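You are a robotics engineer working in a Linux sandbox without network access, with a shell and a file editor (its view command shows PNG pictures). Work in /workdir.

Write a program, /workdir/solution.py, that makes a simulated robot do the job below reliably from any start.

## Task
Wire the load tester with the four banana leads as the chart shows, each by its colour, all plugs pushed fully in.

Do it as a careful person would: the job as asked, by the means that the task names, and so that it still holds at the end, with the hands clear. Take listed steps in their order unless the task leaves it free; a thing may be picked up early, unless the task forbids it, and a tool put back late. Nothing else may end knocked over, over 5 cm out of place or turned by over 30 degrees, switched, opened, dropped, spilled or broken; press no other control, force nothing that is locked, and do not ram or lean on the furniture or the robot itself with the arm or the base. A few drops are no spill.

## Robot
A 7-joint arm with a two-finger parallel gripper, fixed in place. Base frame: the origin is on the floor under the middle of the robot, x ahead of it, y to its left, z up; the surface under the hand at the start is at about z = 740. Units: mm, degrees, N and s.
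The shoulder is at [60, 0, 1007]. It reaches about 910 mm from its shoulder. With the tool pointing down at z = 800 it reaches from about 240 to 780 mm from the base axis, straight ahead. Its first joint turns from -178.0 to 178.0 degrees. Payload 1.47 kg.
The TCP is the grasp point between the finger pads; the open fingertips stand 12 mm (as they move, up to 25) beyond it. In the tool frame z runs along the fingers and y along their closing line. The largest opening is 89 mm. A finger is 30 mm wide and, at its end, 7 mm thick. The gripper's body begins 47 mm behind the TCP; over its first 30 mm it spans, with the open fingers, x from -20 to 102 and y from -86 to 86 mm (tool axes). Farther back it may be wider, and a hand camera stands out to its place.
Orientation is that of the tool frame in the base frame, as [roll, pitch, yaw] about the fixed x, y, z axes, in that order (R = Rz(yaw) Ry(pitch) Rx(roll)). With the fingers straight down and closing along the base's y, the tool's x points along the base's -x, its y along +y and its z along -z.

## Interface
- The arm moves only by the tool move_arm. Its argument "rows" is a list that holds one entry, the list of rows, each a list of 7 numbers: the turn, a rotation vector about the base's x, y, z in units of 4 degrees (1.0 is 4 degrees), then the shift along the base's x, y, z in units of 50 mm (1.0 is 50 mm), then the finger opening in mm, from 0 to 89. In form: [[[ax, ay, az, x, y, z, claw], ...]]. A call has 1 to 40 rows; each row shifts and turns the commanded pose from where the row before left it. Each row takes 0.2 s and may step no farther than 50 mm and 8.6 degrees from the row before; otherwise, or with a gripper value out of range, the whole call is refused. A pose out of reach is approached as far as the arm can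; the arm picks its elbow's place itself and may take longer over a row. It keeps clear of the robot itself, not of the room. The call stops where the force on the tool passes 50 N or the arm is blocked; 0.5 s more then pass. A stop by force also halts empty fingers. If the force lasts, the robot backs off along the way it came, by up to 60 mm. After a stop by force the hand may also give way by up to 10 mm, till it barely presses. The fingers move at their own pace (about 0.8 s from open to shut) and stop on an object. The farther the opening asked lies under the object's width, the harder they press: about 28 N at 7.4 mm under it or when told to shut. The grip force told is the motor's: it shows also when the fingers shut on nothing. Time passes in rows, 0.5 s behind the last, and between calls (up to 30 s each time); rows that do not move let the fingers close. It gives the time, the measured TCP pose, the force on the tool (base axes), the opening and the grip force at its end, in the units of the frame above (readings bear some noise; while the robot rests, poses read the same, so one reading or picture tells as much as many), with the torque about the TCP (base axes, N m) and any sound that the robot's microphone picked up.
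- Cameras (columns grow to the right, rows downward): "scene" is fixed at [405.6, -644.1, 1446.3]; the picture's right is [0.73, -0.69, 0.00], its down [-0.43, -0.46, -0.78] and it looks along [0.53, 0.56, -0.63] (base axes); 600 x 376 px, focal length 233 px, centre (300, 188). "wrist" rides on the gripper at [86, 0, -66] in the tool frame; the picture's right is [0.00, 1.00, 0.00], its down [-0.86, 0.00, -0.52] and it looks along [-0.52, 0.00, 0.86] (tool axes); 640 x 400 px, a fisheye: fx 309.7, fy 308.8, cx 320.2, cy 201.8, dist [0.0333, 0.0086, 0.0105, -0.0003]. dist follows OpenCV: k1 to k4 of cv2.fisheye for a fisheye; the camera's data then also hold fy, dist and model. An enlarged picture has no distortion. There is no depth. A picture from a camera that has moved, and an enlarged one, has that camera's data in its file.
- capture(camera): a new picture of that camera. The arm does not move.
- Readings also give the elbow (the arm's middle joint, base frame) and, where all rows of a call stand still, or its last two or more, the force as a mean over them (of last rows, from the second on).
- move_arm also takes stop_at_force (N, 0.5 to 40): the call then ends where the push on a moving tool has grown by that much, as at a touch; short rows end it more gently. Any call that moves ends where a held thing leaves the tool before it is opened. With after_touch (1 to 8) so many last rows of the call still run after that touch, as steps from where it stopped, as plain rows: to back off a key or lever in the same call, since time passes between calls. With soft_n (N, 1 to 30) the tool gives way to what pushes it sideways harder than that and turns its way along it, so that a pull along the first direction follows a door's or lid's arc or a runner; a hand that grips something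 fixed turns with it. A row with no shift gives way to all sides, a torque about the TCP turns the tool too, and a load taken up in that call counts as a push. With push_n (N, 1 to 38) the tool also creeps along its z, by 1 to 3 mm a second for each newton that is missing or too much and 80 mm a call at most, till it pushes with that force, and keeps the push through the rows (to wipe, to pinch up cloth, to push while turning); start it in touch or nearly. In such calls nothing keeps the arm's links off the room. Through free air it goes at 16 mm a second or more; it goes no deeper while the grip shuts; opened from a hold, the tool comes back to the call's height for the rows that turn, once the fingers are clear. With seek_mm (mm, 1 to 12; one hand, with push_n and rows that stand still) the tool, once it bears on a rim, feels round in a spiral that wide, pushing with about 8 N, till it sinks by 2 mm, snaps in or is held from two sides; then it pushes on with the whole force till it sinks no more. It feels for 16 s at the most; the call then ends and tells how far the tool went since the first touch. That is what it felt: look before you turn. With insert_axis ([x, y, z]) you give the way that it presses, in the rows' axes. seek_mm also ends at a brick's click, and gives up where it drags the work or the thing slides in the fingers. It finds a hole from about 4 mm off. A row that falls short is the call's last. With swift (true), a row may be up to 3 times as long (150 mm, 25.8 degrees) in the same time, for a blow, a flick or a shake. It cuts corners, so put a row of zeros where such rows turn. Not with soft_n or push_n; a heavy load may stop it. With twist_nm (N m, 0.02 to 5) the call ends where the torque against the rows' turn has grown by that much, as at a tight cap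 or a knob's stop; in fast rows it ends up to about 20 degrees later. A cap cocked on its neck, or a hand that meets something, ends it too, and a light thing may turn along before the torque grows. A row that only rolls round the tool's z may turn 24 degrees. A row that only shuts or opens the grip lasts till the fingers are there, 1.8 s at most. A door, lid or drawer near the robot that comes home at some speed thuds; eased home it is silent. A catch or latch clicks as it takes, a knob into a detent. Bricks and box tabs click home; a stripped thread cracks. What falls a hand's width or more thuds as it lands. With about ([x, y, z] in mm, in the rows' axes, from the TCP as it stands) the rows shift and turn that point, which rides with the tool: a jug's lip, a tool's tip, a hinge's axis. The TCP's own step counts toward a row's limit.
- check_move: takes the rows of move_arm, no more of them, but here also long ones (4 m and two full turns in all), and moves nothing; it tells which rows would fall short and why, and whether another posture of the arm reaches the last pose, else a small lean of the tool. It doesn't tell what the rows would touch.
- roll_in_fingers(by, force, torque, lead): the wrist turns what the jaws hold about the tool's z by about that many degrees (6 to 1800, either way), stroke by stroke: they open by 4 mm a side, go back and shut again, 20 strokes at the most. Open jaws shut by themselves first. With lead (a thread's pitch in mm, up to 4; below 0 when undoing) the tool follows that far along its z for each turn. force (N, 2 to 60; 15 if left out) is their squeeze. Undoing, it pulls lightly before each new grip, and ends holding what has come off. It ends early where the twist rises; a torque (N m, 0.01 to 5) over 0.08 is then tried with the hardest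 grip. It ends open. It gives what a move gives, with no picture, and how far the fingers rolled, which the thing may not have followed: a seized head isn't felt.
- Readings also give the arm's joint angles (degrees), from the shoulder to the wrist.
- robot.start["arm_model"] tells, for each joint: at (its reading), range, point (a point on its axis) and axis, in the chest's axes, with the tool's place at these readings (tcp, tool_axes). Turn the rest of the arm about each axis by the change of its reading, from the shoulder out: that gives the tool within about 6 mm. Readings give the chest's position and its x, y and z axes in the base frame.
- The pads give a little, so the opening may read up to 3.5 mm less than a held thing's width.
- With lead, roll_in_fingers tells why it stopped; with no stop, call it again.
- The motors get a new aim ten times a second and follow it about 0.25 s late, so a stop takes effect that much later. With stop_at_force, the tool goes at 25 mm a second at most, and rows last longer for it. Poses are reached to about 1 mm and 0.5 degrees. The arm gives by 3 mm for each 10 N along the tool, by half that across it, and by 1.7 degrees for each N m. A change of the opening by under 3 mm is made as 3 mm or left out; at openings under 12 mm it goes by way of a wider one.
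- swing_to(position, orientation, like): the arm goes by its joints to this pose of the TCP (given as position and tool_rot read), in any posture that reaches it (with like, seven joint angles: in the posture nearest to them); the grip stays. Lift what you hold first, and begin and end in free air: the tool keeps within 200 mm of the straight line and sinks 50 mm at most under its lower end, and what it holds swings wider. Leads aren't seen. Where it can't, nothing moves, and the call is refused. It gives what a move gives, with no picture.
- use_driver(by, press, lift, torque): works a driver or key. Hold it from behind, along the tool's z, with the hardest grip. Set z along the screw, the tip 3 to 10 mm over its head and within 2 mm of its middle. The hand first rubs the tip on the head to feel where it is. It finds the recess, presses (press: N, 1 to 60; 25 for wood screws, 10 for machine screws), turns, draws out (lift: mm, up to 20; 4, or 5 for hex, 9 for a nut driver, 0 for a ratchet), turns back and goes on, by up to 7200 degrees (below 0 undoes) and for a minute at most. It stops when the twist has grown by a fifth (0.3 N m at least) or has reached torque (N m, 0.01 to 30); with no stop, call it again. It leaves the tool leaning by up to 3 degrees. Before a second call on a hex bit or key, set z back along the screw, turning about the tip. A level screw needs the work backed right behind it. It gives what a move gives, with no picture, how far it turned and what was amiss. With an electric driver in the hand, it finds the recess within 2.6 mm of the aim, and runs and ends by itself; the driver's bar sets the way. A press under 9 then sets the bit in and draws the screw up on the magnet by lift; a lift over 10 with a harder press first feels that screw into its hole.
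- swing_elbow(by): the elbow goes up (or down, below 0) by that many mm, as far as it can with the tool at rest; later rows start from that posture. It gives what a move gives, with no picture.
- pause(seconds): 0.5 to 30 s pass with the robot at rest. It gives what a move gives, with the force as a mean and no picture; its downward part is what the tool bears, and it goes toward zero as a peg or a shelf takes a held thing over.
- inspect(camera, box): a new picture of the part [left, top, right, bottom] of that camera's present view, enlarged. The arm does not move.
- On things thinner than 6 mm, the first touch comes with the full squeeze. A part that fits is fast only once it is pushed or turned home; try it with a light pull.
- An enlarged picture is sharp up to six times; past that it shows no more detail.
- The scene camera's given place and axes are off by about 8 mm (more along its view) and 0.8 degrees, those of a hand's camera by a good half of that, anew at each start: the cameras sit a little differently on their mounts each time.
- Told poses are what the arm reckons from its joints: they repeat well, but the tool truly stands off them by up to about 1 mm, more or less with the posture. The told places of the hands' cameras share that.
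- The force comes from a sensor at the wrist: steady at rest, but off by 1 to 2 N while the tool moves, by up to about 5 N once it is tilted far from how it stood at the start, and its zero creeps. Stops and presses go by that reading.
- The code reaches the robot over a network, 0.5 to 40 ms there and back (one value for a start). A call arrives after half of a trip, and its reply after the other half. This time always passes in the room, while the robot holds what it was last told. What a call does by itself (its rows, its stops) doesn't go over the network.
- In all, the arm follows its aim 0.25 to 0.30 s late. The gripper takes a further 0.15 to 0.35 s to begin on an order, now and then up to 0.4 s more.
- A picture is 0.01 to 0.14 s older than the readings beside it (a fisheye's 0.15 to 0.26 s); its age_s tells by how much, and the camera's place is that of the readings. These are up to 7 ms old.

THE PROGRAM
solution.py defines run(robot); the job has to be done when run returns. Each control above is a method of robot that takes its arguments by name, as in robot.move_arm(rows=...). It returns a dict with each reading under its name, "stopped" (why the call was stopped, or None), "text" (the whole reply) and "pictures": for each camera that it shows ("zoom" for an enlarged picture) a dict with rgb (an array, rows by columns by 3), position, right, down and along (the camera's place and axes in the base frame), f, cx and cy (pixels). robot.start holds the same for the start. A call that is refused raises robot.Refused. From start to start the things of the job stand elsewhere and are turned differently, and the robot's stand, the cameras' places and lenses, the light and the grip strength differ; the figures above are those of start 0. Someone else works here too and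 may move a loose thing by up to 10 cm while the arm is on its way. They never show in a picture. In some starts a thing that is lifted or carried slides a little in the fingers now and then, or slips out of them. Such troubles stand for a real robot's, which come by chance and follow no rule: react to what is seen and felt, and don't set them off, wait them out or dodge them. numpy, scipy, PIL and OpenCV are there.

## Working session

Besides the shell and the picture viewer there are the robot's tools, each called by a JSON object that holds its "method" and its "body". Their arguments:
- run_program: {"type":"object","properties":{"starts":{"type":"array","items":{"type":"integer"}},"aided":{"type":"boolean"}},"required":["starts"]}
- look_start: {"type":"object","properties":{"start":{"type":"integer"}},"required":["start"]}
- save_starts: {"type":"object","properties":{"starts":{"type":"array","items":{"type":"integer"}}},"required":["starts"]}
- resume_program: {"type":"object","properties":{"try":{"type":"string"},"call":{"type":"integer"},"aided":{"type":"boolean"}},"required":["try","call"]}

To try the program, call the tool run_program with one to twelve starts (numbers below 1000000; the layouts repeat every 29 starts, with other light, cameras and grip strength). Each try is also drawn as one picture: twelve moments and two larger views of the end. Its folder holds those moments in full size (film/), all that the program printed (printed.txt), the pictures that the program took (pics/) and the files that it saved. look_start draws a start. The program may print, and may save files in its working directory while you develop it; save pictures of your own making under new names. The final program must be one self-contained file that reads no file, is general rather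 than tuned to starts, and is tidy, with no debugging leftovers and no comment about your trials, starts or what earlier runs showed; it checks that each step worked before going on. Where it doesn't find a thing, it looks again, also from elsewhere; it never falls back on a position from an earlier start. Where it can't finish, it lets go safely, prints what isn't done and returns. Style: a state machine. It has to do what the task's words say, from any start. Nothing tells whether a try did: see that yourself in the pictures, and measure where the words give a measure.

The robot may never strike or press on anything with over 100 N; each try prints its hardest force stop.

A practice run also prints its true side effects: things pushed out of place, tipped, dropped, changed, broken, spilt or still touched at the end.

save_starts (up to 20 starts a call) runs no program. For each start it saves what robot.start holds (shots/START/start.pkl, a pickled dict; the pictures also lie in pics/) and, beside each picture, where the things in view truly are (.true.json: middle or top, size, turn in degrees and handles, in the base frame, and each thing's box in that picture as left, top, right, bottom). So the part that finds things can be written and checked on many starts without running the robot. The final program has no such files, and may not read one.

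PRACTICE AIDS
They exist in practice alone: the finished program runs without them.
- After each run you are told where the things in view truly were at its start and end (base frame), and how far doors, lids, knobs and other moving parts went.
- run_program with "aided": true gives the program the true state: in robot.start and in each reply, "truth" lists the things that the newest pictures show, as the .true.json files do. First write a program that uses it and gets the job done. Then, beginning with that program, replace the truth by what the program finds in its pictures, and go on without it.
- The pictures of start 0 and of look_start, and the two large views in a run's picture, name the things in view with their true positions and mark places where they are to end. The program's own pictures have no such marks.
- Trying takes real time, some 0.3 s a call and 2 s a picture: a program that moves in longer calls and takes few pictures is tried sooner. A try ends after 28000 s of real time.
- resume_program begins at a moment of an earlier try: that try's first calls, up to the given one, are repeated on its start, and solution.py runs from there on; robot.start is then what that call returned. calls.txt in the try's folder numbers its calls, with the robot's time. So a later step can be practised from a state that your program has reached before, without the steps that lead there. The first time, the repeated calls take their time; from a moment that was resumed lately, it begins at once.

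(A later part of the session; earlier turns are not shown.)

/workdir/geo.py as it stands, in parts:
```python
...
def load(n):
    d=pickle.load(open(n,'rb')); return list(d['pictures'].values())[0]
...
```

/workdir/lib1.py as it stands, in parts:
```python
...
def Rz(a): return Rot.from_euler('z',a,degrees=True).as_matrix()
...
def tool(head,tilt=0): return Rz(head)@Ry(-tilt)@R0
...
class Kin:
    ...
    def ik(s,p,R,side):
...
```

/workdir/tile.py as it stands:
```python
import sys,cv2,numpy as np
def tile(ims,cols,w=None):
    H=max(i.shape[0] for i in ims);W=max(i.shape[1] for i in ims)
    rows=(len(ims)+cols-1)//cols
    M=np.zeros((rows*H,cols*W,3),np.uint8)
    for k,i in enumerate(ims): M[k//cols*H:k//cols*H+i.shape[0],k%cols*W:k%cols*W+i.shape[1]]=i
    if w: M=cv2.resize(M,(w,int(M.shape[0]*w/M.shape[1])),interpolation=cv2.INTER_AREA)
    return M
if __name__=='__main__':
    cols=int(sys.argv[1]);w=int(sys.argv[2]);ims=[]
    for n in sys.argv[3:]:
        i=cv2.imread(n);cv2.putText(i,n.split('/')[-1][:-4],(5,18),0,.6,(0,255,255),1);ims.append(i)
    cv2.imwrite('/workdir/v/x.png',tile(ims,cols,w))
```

View /workdir/runs/011_start0/film.png

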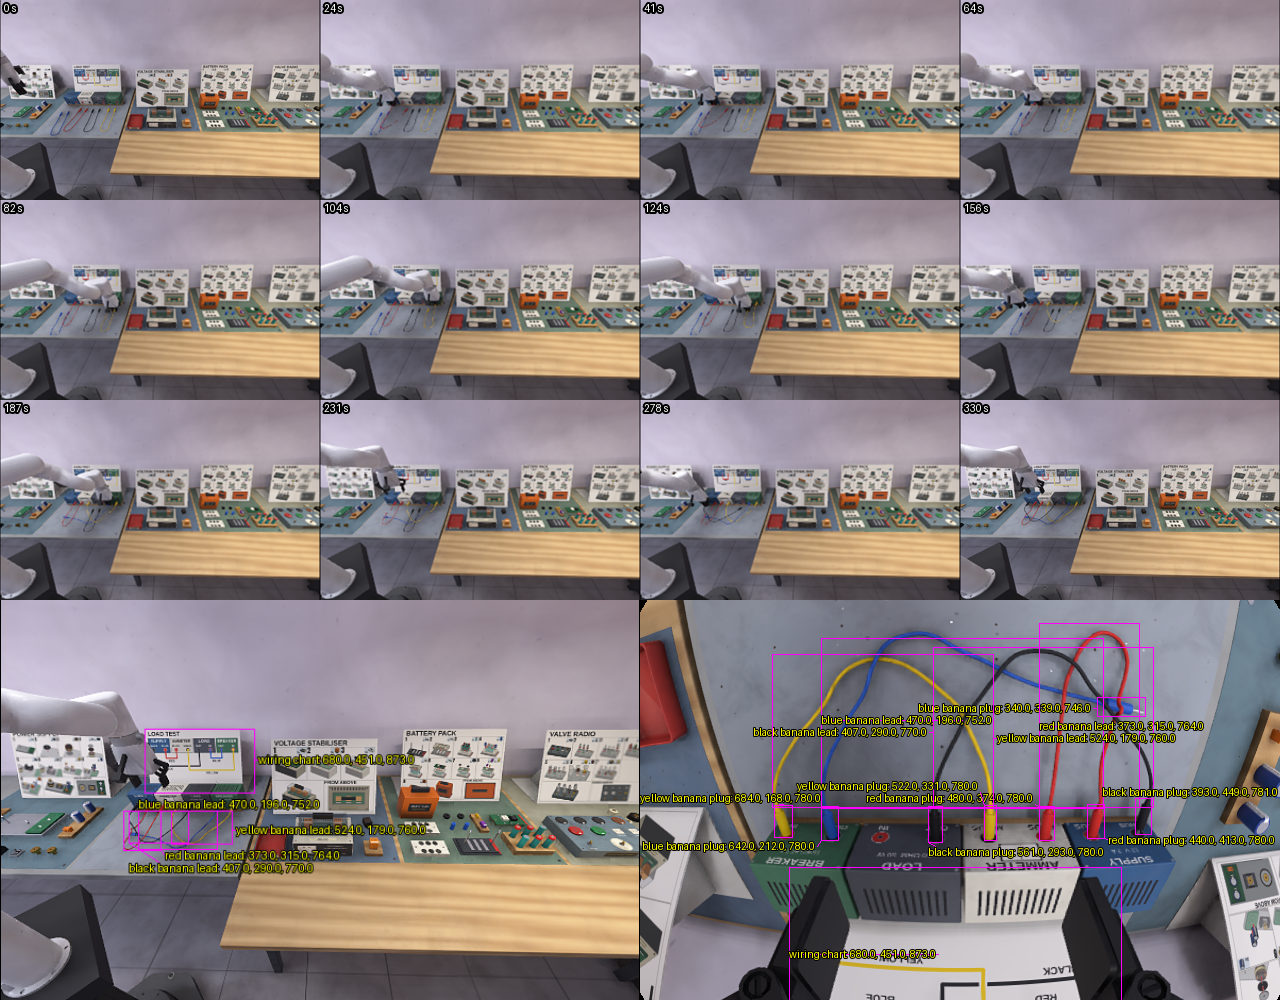

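```bash
cd /workdir; cat runs/011_start0/pics/004_wrist.json; echo; cat runs/011_start0/pics/006_zoom.json; echo; python3 tile.py 2 1280 runs/004_start0/b_wrist.png runs/004_start0/c_wrist.png runs/004_start0/c1_zoom.png runs/004_start0/c2_zoom.png; grep -n "zoom\|go(" runs/004_start0/solution.py | tail -12
```

```text
{"position": [410.2, 180.5, 1035.3], "right": [-0.7085, 0.7057, 0.0023], "down": [0.6056, 0.6064, 0.5153], "along": [0.3622, 0.3665, -0.857], "f": 309.7, "cx": 320.2, "cy": 201.8, "fy": 308.8, "dist": [0.0333, 0.0086, 0.0105, -0.0003], "model": "fisheye", "age_s": 0.206}
{"position": [367.2, 281.0, 897.1], "right": [-0.6448, 0.7644, -0.0004], "down": [0.6096, 0.5146, 0.603], "along": [0.461, 0.3886, -0.7978], "f": 715.2, "cx": 320.3, "cy": 183.4, "age_s": 0.183}
14:    def go(s,p=None,R=None,grip=None,step=40,hold=0,**kw):
30:    def zoom(s,name,box,cam='wrist'): return s.save(s.r.inspect(camera=cam,box=box),name)
34:    r=a.go([450,250,1000],tool(45)); print(r['text']); print(r.keys())
36:    a.go([480,280,900],tool(45,20))
38:    r=a.zoom('b1',[160,150,480,350]); print(r['text'],{k:(v if k!='rgb' else v.shape) for k,v in r['pictures']['zoom'].items()})
39:    r=a.zoom('b2',[0,0,640,400]); print(r['text'],{k:(v if k!='rgb' else v.shape) for k,v in r['pictures']['zoom'].items()})
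40:    a.go([450,250,900],tool(45,45))
42:    r=a.zoom('c1',[160,100,480,300]); print(r['text'],{k:(v if k!='rgb' else v.shape) for k,v in r['pictures']['zoom'].items()})
43:    r=a.zoom('c2',[270,170,370,230]); print(r['text'],{k:(v if k!='rgb' else v.shape) for k,v in r['pictures']['zoom'].items()})
45:    r=a.zoom('s',[100,100,250,260],'scene');print(r['text'],{k:(v if k!='rgb' else v.shape) for k,v in r['pictures']['zoom'].items()})
```

View /workdir/v/x.png

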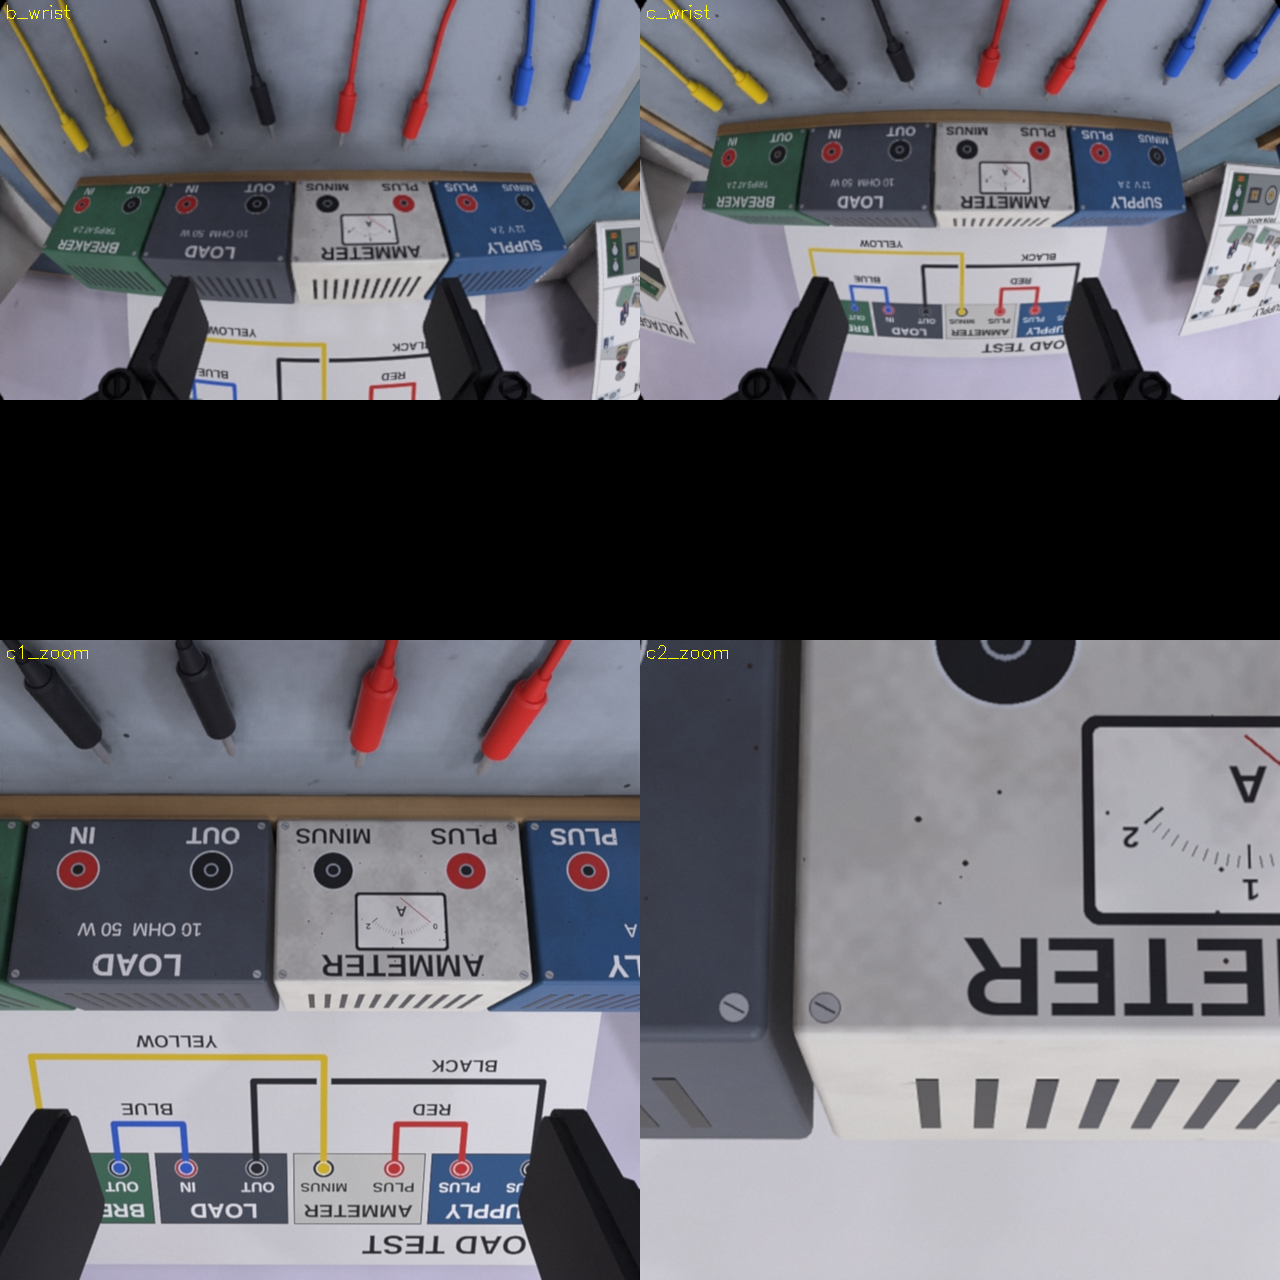

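```bash
cd /workdir; python3 - <<'E'
import pickle,json,numpy as np
from lib1 import *
T=json.load(open('testers.json'))
for s in range(19):
    d=pickle.load(open(f'shots/{s}/start.pkl','rb'));k=Kin(d)
    x,y,h=T[str(s)];h=round(h/45)*45
    B=Rz(h);O=np.array([x,y,0])+12*B[:,0]
    out=[]
    for (u,v,z,dh,t) in [(-180,0,1090,0,0),(-110,0,970,0,0),(-100,0,990,0,45),(-70,0,850,0,35),(-60,120,860,30,15),(-60,-120,860,-20,15)]:
        q,e=k.ik(O+B@[u,v,z],tool(h+dh,t),1);out.append(f'{e:.0f}:{q[2]:.0f},{q[3]:.0f},{q[5]:.0f},{q[6]:.0f}')
    print(s,h,(B.T@(d['position']-O)).round(),d['tool_rot'][2],d['joint angles'][6],' | '.join(out))
print(k.rng)
E
```

```text
0 45 [-217.  213. 1056.] 180.0 -120.7 0:1,109,83,163 | 0:-0,113,64,166 | 0:0,146,9,117 | 0:-0,134,4,92 | 0:-0,127,30,135 | 0:-7,118,30,170
1 45 [-242.  296. 1054.] 180.0 -123.5 0:0,100,83,151 | 0:-0,104,66,154 | 0:0,135,21,100 | 0:-0,127,13,92 | 0:-0,122,35,121 | 0:-8,103,36,157
2 90 [-431.  -90. 1110.] 179.9 -138.4 0:0,104,83,152 | 0:-0,108,65,156 | 0:0,138,20,101 | 0:-0,130,12,90 | 0:-0,125,34,123 | 0:-7,108,34,158
3 45 [-259.  -21. 1115.] -180.0 -140.2 0:1,112,83,162 | 0:0,117,63,165 | 0:1,149,10,116 | 0:0,136,4,88 | 0:-0,131,29,135 | 0:-13,121,29,167
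4 0 [-338. -223. 1028.] -180.0 112.7 0:1,120,84,153 | 0:0,127,63,158 | 0:0,156,19,109 | 0:0,146,9,79 | 0:0,143,29,127 | 0:-1,129,27,161
5 0 [-190. -187. 1060.] -179.9 133.3 0:1,120,84,155 | 0:0,127,63,160 | 0:1,156,17,111 | 0:-0,145,7,79 | 0:0,142,28,129 | 0:-1,130,26,163
6 45 [-260.  317. 1063.] 180.0 -105.7 0:0,102,83,165 | 0:-19,105,66,165 | 0:0,139,8,119 | 0:-0,128,4,103 | 0:-1,119,33,137 | 0:-13,109,33,169
7 45 [-400. -104. 1035.] -180.0 -147.5 0:-0,96,83,159 | 0:-1,98,67,162 | 0:0,132,14,110 | 0:-0,123,8,103 | 0:-1,114,35,130 | 0:-11,100,36,164
8 45 [-148.  197. 1023.] 180.0 -131.4 0:-0,95,83,160 | 0:-1,97,68,162 | 0:0,132,13,111 | 0:-0,123,8,104 | 0:-1,113,36,131 | 0:-14,99,37,164
9 45 [-249.  222. 1045.] 179.8 -126.7 0:0,97,83,160 | 0:-12,99,67,160 | 0:0,133,13,110 | 0:-0,124,8,102 | 0:-1,115,35,131 | 0:-5,102,35,168
10 45 [-276.  247. 1073.] 180.0 -115.1 0:0,101,83,165 | 0:-0,103,66,167 | 0:0,137,8,119 | 0:-0,127,4,105 | 0:-1,117,33,137 | 0:-12,107,33,170
11 45 [-180.  372. 1058.] 180.0 -96.6 0:2,114,83,170 | 0:52,118,63,170 | 0:2,152,4,135 | 0:-0,136,-1,89 | 0:-0,130,28,144 | 0:-28,125,28,170
12 45 [-270.   22. 1059.] -180.0 -136.6 0:1,110,83,164 | 0:-0,114,64,166 | 0:1,147,9,118 | 0:-0,135,4,91 | 0:-0,128,30,136 | 0:-8,119,29,170
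13 45 [-222.  100. 1031.] -179.8 -130.8 0:3,108,83,170 | 0:-30,112,64,170 | 0:1,147,3,133 | 0:-0,133,-1,99 | 0:-1,124,30,143 | 0:-25,118,30,170
14 45 [-144.  262. 1077.] -180.0 -122.7 0:0,107,83,157 | 0:-0,111,64,160 | 0:0,142,15,107 | 0:-0,133,8,91 | 0:-0,127,32,129 | 0:-11,113,32,162
15 45 [-267.  -35. 1043.] -180.0 -135.8 0:0,101,83,165 | 0:-0,103,66,167 | 0:0,137,8,119 | 0:-0,127,4,105 | 0:-1,117,33,137 | 0:-13,107,33,170
16 45 [-189.  369. 1089.] -180.0 -115.3 0:-0,96,83,153 | 0:-0,99,67,156 | 0:0,131,19,103 | 0:-0,123,12,97 | 0:-0,117,36,124 | 0:-11,98,37,158
17 0 [-131.  350. 1073.] -180.0 -138.3 0:0,110,83,141 | 0:-0,116,64,147 | 0:0,142,30,92 | 0:0,136,18,80 | 0:-0,136,34,112 | 0:-1,114,33,150
18 45 [-2.120e+02 -1.000e+00  1.086e+03] 179.9 -143.2 0:-47,93,84,170 | 0:-29,94,69,167 | 0:0,133,3,139 | 0:-1,123,1,127 | 0:-1,106,36,145 | 0:-27,101,37,170
[[-175.  175.]
 [-116.  118.]
 [-175.  175.]
 [  -3.  181.]
 [-175.  175.]
 [ -95.  178.]
 [-175.  175.]]
```

```bash
mkdir -p /workdir/src && cd /workdir && cat > src/a_base.py <<'E'
"""Wire the load tester with the four banana leads as its chart shows.

Lengths are in mm, angles in degrees, forces in N. The tester's frame has its origin on the floor under the
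middle of the front panel; u points into the panel, v along it to the left, z up.
"""
import itertools
from collections import Counter
from dataclasses import dataclass
from functools import lru_cache

import cv2
import numpy as np
from scipy import ndimage
from scipy.optimize import least_squares, minimize
from scipy.spatial.transform import Rotation

UP = np.array([0.0, 0.0, 1.0])
COLOURS = ("red", "yellow", "blue", "black")

# The tester: four modules in a row with two sockets each.
TABLE_Z = 740.0
SOCKET_HEIGHT = 40.0
TESTER_HEIGHT = 92.0
MODULE_V = (172.5, 57.5, -57.5, -172.5)
SOCKET_V = (202.5, 142.5, 87.5, 27.5, -27.5, -87.5, -142.5, -202.5)
RED_SOCKETS = (1, 2, 5, 7)

# A plug, along its axis from its middle.
PLUG_RADIUS = 6.0
PIN_TIP, BODY_FRONT, BODY_REAR, BOOT_END = 28.5, 11.0, -20.0, -28.0
CABLE_LENGTH = 400.0


# ---------------------------------------------------------------- geometry

def turn(axis, degrees):
    return Rotation.from_euler(axis, degrees, degrees=True).as_matrix()


def turn_by(vector):
    return Rotation.from_rotvec(np.radians(vector)).as_matrix()


def turn_between(start, goal):
    """The rotation vector that takes one orientation to another."""
    return np.degrees(Rotation.from_matrix(goal @ start.T).as_rotvec())


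def hand_axes(heading, lean=0.0):
    """Fingers down and leaning forward, with the hand's camera behind them."""
    return turn("z", heading) @ turn("y", -lean) @ np.diag([-1.0, 1.0, -1.0])


def wrap(degrees):
    return (degrees + 180.0) % 360.0 - 180.0


def ramp(value, low, high):
    return np.clip((value - low) / (high - low), 0.0, 1.0)


def direction(degrees):
    return np.array([np.cos(np.radians(degrees)), np.sin(np.radians(degrees))])


class Tester:
    """Where the tester stands; converts between its frame and the base frame."""

    def __init__(self, x, y, heading, table=TABLE_Z):
        self.origin = np.array([x, y, 0.0])
        self.heading = heading
        self.table = table
        self.axes = turn("z", heading)

    def world(self, u, v, z):
        return self.origin + np.stack(np.broadcast_arrays(u, v, z), -1) @ self.axes.T

    def local(self, point):
        return (point - self.origin) @ self.axes

    def socket(self, index):
        return self.world(0.0, SOCKET_V[index], self.table + SOCKET_HEIGHT)


class View:
    """A picture with its camera. `mount` corrects the told camera: a turn and a shift in its own axes."""

    def __init__(self, picture, mount=np.zeros(6), on_hand=True):
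        self.picture = picture
        self.on_hand = on_hand
        self.rgb = picture["rgb"]
        told = np.array([picture["right"], picture["down"], picture["along"]], float).T
        self.axes = told @ turn_by(mount[:3])
        self.place = np.array(picture["position"], float) + told @ mount[3:]
        self.focal = np.array([picture["f"], picture.get("fy", picture["f"])])
        self.centre = np.array([picture["cx"], picture["cy"]])
        self.fisheye = picture.get("model") == "fisheye"

    def pixels(self, points):
        seen = (points - self.place) @ self.axes
        flat, depth = seen[..., :2], seen[..., 2:]
        if self.fisheye:
            radius = np.maximum(np.linalg.norm(flat, axis=-1, keepdims=True), 1e-9)
            angle = np.arctan2(radius, depth)
            bent = angle * np.polyval([*self.picture["dist"][::-1], 1.0], angle ** 2)
            return flat / radius * bent * self.focal + self.centre
        return flat / np.maximum(depth, 1e-6) * self.focal + self.centre

    def shows(self, points):
        """Whether points are inside the picture and clear of the nearly shut fingers."""
        seen = (points - self.place) @ self.axes
        size = np.array(self.rgb.shape[1::-1])
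        pixels = self.pixels(points)
        inside = (seen[..., 2] > 20) & ((pixels > 0) & (pixels < size - 1)).all(-1)
        if self.on_hand:
            below = seen[..., 1] - 0.085 * seen[..., 2]
            inside &= (below < 0) | (np.abs(seen[..., 0]) > 0.2 * seen[..., 2] + 0.7 * below)
        return inside

    def sample(self, points, image=None):
        """The picture's colours (or those of an image made from it) at a grid of points in the room."""
        image = self.rgb.astype(np.float32) if image is None else image
        return cv2.remap(image, self.pixels(points).astype(np.float32), None, cv2.INTER_LINEAR)


# ---------------------------------------------------------------- the arm

class Kinematics:
    """The arm's own model, used to choose a posture in which the wrist can turn freely at the tester."""

    def __init__(self, start):
        model = start["arm_model"]
        chest = np.array(start["chest position"])
        self.zero = np.array(model["at"])
        self.axis = np.array(model["axis"]) / np.linalg.norm(model["axis"], axis=1)[:, None]
        self.point = np.array(model["point"]) + chest
        self.tcp = np.array(model["tcp"]) + chest
        self.tool = np.array(model["tool_axes"]).T
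        self.limits = np.array(model["range"]) + [5.0, -5.0]

    def forward(self, joints):
        axes, shift = np.eye(3), np.zeros(3)
        for step, point in zip(turn_by(self.axis * (joints - self.zero)[:, None]), self.point):
            shift = shift + axes @ (point - step @ point)
            axes = axes @ step
        return axes @ self.tcp + shift, axes @ self.tool

    def posture(self, position, axes):
        """Joint angles for a pose, with the elbow up and the last joint on its positive side, and their miss."""
        def miss(joints):
            place, turned = self.forward(joints)
            return np.r_[place - position, 5 * turn_between(axes, turned),
                         0.01 * joints[2], 0.002 * (joints[6] - 90)]
        guess = [np.degrees(np.arctan2(position[1], position[0] - self.point[1, 0])), 25, 0, 100, 0, 50, 130]
        low, high = self.limits.T.copy()
        low[3] = 15.0
        fit = least_squares(miss, np.clip(guess, low + 1, high - 1), bounds=(low, high), max_nfev=60)
        return fit.x, np.linalg.norm(fit.fun[:6])


class Arm:
    """Moves to absolute poses by keeping track of the commanded one."""

    def __init__(self, robot):
        self.robot = robot
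        self.opening = min(89.0, robot.start["grip_width"])
        self.mount = np.zeros(6)
        self.take(robot.start)
        self.aim, self.aim_axes = self.position, self.axes

    def take(self, reply):
        self.position = np.array(reply["position"], float)
        self.axes = turn("xyz", reply["tool_rot"])
        self.force = np.array(reply.get("mean force", reply["force"]), float)
        self.width = reply["grip_width"]
        self.joints = np.array(reply["joint angles"], float)
        self.stopped = reply.get("stopped")
        self.snapped = any(line.startswith("heard") and ("snap" in line or "click" in line)
                           for line in reply.get("text", "").splitlines())

    def move(self, position=None, axes=None, opening=None, step=30.0, rest=0, **options):
        """A straight move followed by `rest` still rows. Returns whether it ran to its end."""
        position = self.aim if position is None else position
        axes = self.aim_axes if axes is None else axes
        self.opening = self.opening if opening is None else opening
        shift, swing = position - self.aim, turn_between(self.aim_axes, axes)
        count = int(np.ceil(np.clip(max(np.linalg.norm(shift) / step, np.linalg.norm(swing) / 7), 1, 40 - rest)))
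        row = [*map(float, swing / count / 4), *map(float, shift / count / 50), float(self.opening)]
        self.take(self.robot.move_arm(rows=[[row] * count + [[0.0] * 6 + row[6:]] * rest], **options))
        if self.stopped or "push_n" in options:
            self.aim, self.aim_axes = self.position, self.axes
        else:
            self.aim, self.aim_axes = position, axes
        trace("   move", position.round(1), "err", (self.position - position).round(1), turn_between(axes, self.axes).round(1), "F", self.force, "w", self.width, "J", self.joints[[2, 5, 6]], (self.stopped or "")[:70], "SNAP" * self.snapped)
        return not self.stopped

    def swing(self, position, axes, joints):
        orientation = Rotation.from_matrix(axes).as_euler("xyz", degrees=True)
        self.take(self.robot.swing_to(position=position.tolist(), orientation=orientation.tolist(),
                                      like=joints.tolist()))
        self.aim, self.aim_axes = (self.position, self.axes) if self.stopped else (position, axes)

    def look(self, box=None):
        """A picture of the hand's camera, or an enlarged part of it."""
        if box is None:
            return View(self.robot.capture(camera="wrist")["pictures"]["wrist"], self.mount)
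        return View(self.robot.inspect(camera="wrist", box=box)["pictures"]["zoom"], self.mount)
E
cat > src/b_tester.py <<'E'


# ---------------------------------------------------------------- seeing the tester and its chart

def module_colours(view):
    """How blue, white, grey and green each pixel is, like the modules from left to right."""
    level = np.log(cv2.GaussianBlur(view.rgb.astype(np.float32), (0, 0), 0.8) + 4)
    tint = level - level.mean(2, keepdims=True)
    tint -= np.median(tint.reshape(-1, 3), 0)
    light = level.mean(2) - np.percentile(level.mean(2), 75)
    red, green, blue = np.moveaxis(tint, 2, 0)
    plain = ramp(np.linalg.norm(tint, axis=2), 0.3, 0.2)
    return np.dstack([ramp(blue - red, 0.3, 0.55) * ramp(blue - green, 0.1, 0.2),
                      plain * ramp(light, -0.15, 0.05),
                      plain * ramp(light, -0.3, -0.5) * ramp(light, -1.5, -1.2),
                      ramp(green - red, 0.15, 0.3) * ramp(green - blue, 0.1, 0.2)]).astype(np.float32)


def tester_guesses(views, cell=6.0):
    """Rough places of the row of coloured modules, the likeliest first."""
    x, y = np.meshgrid(np.arange(-600, 1150, cell), np.arange(-1100, 1100, cell))
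    tops = np.dstack([x, y, np.full_like(x, TABLE_Z + TESTER_HEIGHT)])
    colours, count = np.zeros((*x.shape, 4), np.float32), np.zeros(x.shape, np.float32)
    for view in views:
        shown = view.shows(tops)
        if view.on_hand:
            fingers = (view.rgb.max(2) < 50) & (np.arange(len(view.rgb)) > view.centre[1] + 30)[:, None]
            fingers = ndimage.binary_dilation(ndimage.binary_opening(fingers, np.ones((9, 9))), iterations=3)
            shown &= view.sample(tops, fingers.astype(np.float32)) < 0.5
        colours += view.sample(tops, module_colours(view)) * shown[..., None]
        count += shown
    colours /= np.maximum(count, 1)[..., None]
    dy, dx = np.mgrid[-41:42, -41:42] * cell
    bearing = np.degrees(np.arctan2(y, x))
    found = []
    for heading in np.arange(-180.0, 180.0, 4.0):
        cos, sin = direction(heading)
        score = (np.abs(wrap(bearing - heading)) < 75).astype(np.float32)
        for k, middle in enumerate(MODULE_V):
            top = (np.abs(dy * cos - dx * sin - middle) < 56) & (np.abs(dx * cos + dy * sin - 40) < 40)
            score *= 0.05 + cv2.filter2D(colours[..., k], -1, top / top.sum(), borderType=cv2.BORDER_CONSTANT)
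        best = np.unravel_index(score.argmax(), score.shape)
        found.append((score[best], Tester(x[best], y[best], heading)))
    guesses = []
    for _, tester in sorted(found, key=lambda item: -item[0]):
        if all(np.linalg.norm(tester.origin - other.origin) > 80 or abs(wrap(tester.heading - other.heading)) > 25
               for other in guesses):
            guesses.append(tester)
    return guesses


def match_red_sockets(view, rough):
    """The tester placed so that its four red sockets fall on red dots of the picture, or None."""
    level = np.log(view.rgb.astype(np.float32) + 8)
    redness = level[..., 0] - level[..., 1:].max(2)
    dots = cv2.GaussianBlur(redness, (0, 0), 3) - cv2.GaussianBlur(redness, (0, 0), 9)
    du, dv = np.meshgrid(np.arange(-50, 51, 2.0), np.arange(-50, 51, 2.0))
    best, found = 0.12, None
    for heading in rough.heading + np.arange(-10, 10.1, 0.5):
        tester = Tester(*rough.origin[:2], heading)
        seen = np.array([view.sample(tester.world(du, dv + SOCKET_V[i], TABLE_Z + SOCKET_HEIGHT), dots)
                         for i in RED_SOCKETS])
        score = np.maximum(seen, 0).prod(0) ** 0.25
        at = np.unravel_index(score.argmax(), score.shape)
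        if score[at] > best:
            best, found = score[at], Tester(*tester.world(du[at], dv[at], 0.0)[:2], heading)
    trace("red sockets", best)
    return found


def find_socket(view, tester, guess, reach, radius=11.0):
    """The middle of the rings on the panel near `guess`, and how round they are (0 to 1)."""
    cell = radius / 36
    span = np.arange(-int((reach + radius) / cell), int((reach + radius) / cell) + 1) * cell
    patch = view.sample(guess + span[None, :, None] * tester.axes[:, 1] + span[:, None, None] * UP)
    patch -= patch.mean((0, 1))
    rings = np.hypot(*np.mgrid[-36:37, -36:37]) / 2

    def total(image, kernel):
        return cv2.filter2D(image, -1, kernel.astype(np.float32))[36:-36, 36:-36]

    weights = [np.maximum(0, 1 - np.abs(rings - k)) for k in range(18)]
    disc = sum(weights)
    level = (total(patch, disc) ** 2).sum(2) / disc.sum()
    by_rings = sum((total(patch, ring) ** 2).sum(2) / ring.sum() for ring in weights) - level
    roundness = by_rings / (total(patch ** 2, disc).sum(2) - level + 30 * disc.sum())
    row, column = np.unravel_index(roundness.argmax(), roundness.shape)
    if not (0 < row < len(roundness) - 1 and 0 < column < len(roundness) - 1):
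        return guess, 0.0

    def peak(line, i):
        return span[36 + i] + cell * (line[i - 1] - line[i + 1]) / (2 * (line[i - 1] - 2 * line[i] + line[i + 1]))

    middle = guess + peak(roundness[row], column) * tester.axes[:, 1] + peak(roundness[:, column], row) * UP
    return middle, float(roundness[row, column])


def sight_sockets(view, tester, reach):
    """(picture, socket, pixel) for each socket that the view shows clearly."""
    sightings = []
    for index in range(len(SOCKET_V)):
        guess = tester.socket(index)
        if view.shows(guess + 12 * np.vstack([np.eye(3), -np.eye(3)])).all():
            middle, roundness = find_socket(view, tester, guess, reach)
            trace("  socket", index, tester.local(middle).round(1), round(roundness, 2))
            if roundness > 0.4:
                sightings.append((view.picture, index, view.pixels(middle)))
    return sightings


def adjust(sightings, tester):
    """Fits the tester's place and the camera's mount to all sightings; also gives the usual miss in pixels."""
    def misses(values):
        placed = Tester(*values[:4])
        errors = [View(picture, values[4:]).pixels(placed.socket(index)) - pixel
                  for picture, index, pixel in sightings]
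        return np.r_[np.ravel(errors) / 0.5, (values[3] - TABLE_Z) / 3, values[4:7] / 0.5, values[7:] / 4]
    guess = np.r_[tester.origin[:2], tester.heading, tester.table, np.zeros(6)]
    fit = least_squares(misses, guess, loss="soft_l1", f_scale=2.0)
    return Tester(*fit.x[:4]), fit.x[4:], 0.5 * np.median(np.abs(fit.fun[:-7]))


def colour_shares(relative):
    """How much each pixel looks like each lead, from its colour relative to a neutral background."""
    level = np.log(relative + 0.04)
    red, green, blue = np.moveaxis(level, -1, 0)
    shares = {"red": ramp(red - green, 0.45, 0.85),
              "yellow": ramp(green - blue, 0.6, 1.0) * ramp(red - green, 0.6, 0.4),
              "blue": ramp(blue - red, 0.5, 0.85) * ramp(blue - green, 0.2, 0.4)}
    shares["black"] = ramp(relative.max(-1), 0.58, 0.42) * (1 - np.maximum.reduce(list(shares.values())))
    return shares


def read_chart(view, tester):
    """The lead colour of each socket, or None. Each wire drops from its terminal, so a line across all
    eight of them meets the colours in the order of the sockets."""
    v, rise = np.meshgrid(np.arange(290, -290, -0.5), np.arange(100, 250, 1.0))
    board = view.sample(tester.world(80 + 0.55 * rise, v, tester.table + rise))
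    paper = np.percentile(board[:, 300:-300].reshape(-1, 3), 70, axis=0)
    relative = board / paper
    shares = np.array([colour_shares(relative)[colour] for colour in COLOURS])
    readings = Counter()
    for row in range(len(board)):
        marks, _ = ndimage.label(relative[row].min(1) < 0.62)
        wires = []
        for (span,) in ndimage.find_objects(marks):
            share = shares[:, row, span].mean(1)
            if 5 <= span.stop - span.start <= 20 and share.max() > 0.3:
                wires.append(COLOURS[share.argmax()])
        if sorted(wires) == sorted(COLOURS * 2):
            readings[tuple(wires)] += 1
    trace("chart", readings)
    wiring, rows = (readings.most_common(1) or [(None, 0)])[0]
    return wiring if rows >= 4 and rows > 0.7 * sum(readings.values()) else None
E
cat > src/x_gather.py <<'E'


def run(robot):
    arm = Arm(robot); kin = Kinematics(robot.start); P = robot.start["pictures"]
    tester = tester_guesses([View(P["scene"], on_hand=False), View(P["wrist"])])[0]
    def go(u, v, z, dh, lean):
        arm.move(tester.world(u, v, z), hand_axes(tester.heading + dh, lean), opening=20, rest=2, step=40)
    p, R = tester.world(-190., 0., 1090.), hand_axes(tester.heading)
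    arm.swing(p, R, kin.posture(p, R)[0])
    go(-130, 0, 1000, 0, 5)
    view = arm.look()
    tester = match_red_sockets(view, tester)
    S = sight_sockets(view, tester, 6)
    tester, arm.mount, miss = adjust(S, tester)
    for pose in [(-90, 0, 880, 0, 25), (-60, 120, 860, 30, 12), (-60, -120, 860, -20, 12), (-60, 0, 880, 0, -8)]:
        go(*pose)
        S += sight_sockets(arm.look(), tester, 6)
        tester, arm.mount, miss = adjust(S, tester)
        trace("fit", tester.origin.round(1), round(tester.heading, 2), round(tester.table, 1), arm.mount.round(2), round(miss, 2))
    go(-100, 0, 1040, 0, 33)
    read_chart(arm.look([130, 90, 510, 270]), tester)
    go(-100, 0, 970, 0, -10)
    T = robot.capture(camera="wrist")["truth"]
    T = [t for t in T if "banana plug" in t["name"]]
    import json
    json.dump(dict(truth=T, tester=[*tester.origin[:2], tester.heading, tester.table], mount=arm.mount.tolist()), open("state.json", "w"))
    for t in sorted(T, key=lambda t: tester.local(np.array(t["centre"]))[1])[::2]:
        c = np.array(t["centre"]); h = tester.heading + (t["yaw"] - 90 - tester.heading + 90) % 180 - 90
        arm.move(c * [1, 1, 0] + UP * 865 + 10 * turn("z", h)[:, 0], hand_axes(h, 0), rest=2, step=40)
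        arm.look([190, 20, 450, 280])
E
cat > src/trace.py <<'E'


def trace(*items):
    print(*items)
E
cat > build.py <<'E'
import sys,re
parts=sys.argv[2:];mode=sys.argv[1]
s=''.join(open(f'/workdir/src/{p}.py').read() for p in parts)
if mode=='dev': s+=open('/workdir/src/trace.py').read()
else: s=''.join(l for l in s.splitlines(True) if not l.strip().startswith('trace('))
open('/workdir/solution.py','w').write(s)
E
python3 build.py dev a_base b_tester x_gather; cat > t4.py <<'E'
from solution import *
import pickle,json,time
from geo import load
T=json.load(open('testers.json'))
for s in range(19):
    d=pickle.load(open(f'shots/{s}/start.pkl','rb'));P=d['pictures'];t=time.time()
    g=tester_guesses([View(P["scene"], on_hand=False), View(P["wrist"])])[0]
    print(s,g.origin[:2]-T[str(s)][:2],g.heading-T[str(s)][2],round(time.time()-t,1),end=' | ')
rough=Tester(546,316,44)
S=[]
for f in ['runs/011_start0/o0.pkl','runs/004_start0/b.pkl','runs/004_start0/c.pkl']:
    v=View(load(f));t=match_red_sockets(v,rough);print(t.origin,t.heading)
    t0=time.time();S+=sight_sockets(v,t,6);print(time.time()-t0)
    t,m,miss=adjust(S,t);print(t.origin,t.heading,t.table,m,miss,time.time()-t0)
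read_chart(View(load('runs/004_start0/c1.pkl'),m),t)
E
python3 t4.py
```

```text
0 [-12.   0.] 0.0 1.4 | 1 [6. 0.] 0.0 1.4 | 2 [0. 0.] 0.0 1.4 | 3 [0. 0.] 0.0 1.4 | 4 [0. 0.] 0.0 1.4 | 5 [6. 6.] 0.0 1.4 | 6 [ 12. -24.] 0.0 1.4 | 7 [0. 0.] 0.0 1.4 | 8 [12. 12.] 0.0 1.4 | 9 [6. 0.] 0.0 1.4 | 10 [6. 6.] 0.0 1.4 | 11 [ 0. -6.] 0.0 1.4 | 12 [6. 6.] 0.0 1.4 | 13 [6. 6.] 0.0 1.4 | 14 [18. 12.] 0.0 1.4 | 15 [0. 6.] 0.0 1.4 | 16 [-6.  0.] 0.0 1.4 | 17 [0. 0.] 0.0 1.4 | 18 [0. 0.] 0.0 1.3 | red sockets 0.587194
[554.48528137 321.65685425   0.        ] 45.0
  socket 0 [  0.  204.2 780.4] 0.86
  socket 1 [  0.  144.  780.1] 0.86
  socket 5 [ -0.  -86.7 780. ] 0.78
  socket 6 [  -0.  -141.8  779.9] 0.83
  socket 7 [  -0.  -202.1  780. ] 0.81
0.25734877586364746
[553.26694884 321.84265917   0.        ] 44.98352792464221 740.2772848474714 [ 0.02708338 -0.02503262 -0.01497155 -0.00113597 -0.25388225  0.4226015 ] 0.041109436469000116 0.27199602127075195
red sockets 0.58578503
[558.69041387 320.3535498    0.        ] 45.5
  socket 0 [  0.  207.2 782.7] 0.89
  socket 1 [ -0.  147.5 782.2] 0.9
  socket 2 [  0.   92.5 781.6] 0.95
  socket 3 [  0.   32.1 781. ] 0.96
  socket 4 [  0.  -23.5 780.5] 0.88
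  socket 5 [ -0.  -84.7 780. ] 0.84
  socket 6 [  -0.  -141.   779.4] 0.89
  socket 7 [  -0.  -202.8  778.9] 0.81
0.41013574600219727
[551.65240791 318.82611965   0.        ] 44.86977731793264 742.4693324656158 [-0.18190096 -0.14129581  0.01739608 -0.14327693 -3.19476353 -3.01773513] 0.06961116119182975 0.46474266052246094
red sockets 0.53130525
[555.89949494 320.24264069   0.        ] 45.0
  socket 0 [  0.  207.3 782.7] 0.91
  socket 1 [  0.  146.7 782.6] 0.91
  socket 2 [  0.   91.1 782.6] 0.96
  socket 3 [ -0.   30.4 782.6] 0.96
  socket 4 [ -0.  -25.1 782.6] 0.89
  socket 5 [ -0.  -85.6 782.6] 0.88
  socket 6 [  -0.  -141.1  782.6] 0.9
  socket 7 [  -0.  -201.7  782.6] 0.87
0.40964365005493164
[552.58792152 319.18111302   0.        ] 44.92256421835575 740.2686759093003 [-0.64497147 -0.12911016 -0.01678418 -0.64228519 -6.22736344 -0.60517898] 0.07718095816808557 0.4942903518676758
chart Counter()
```

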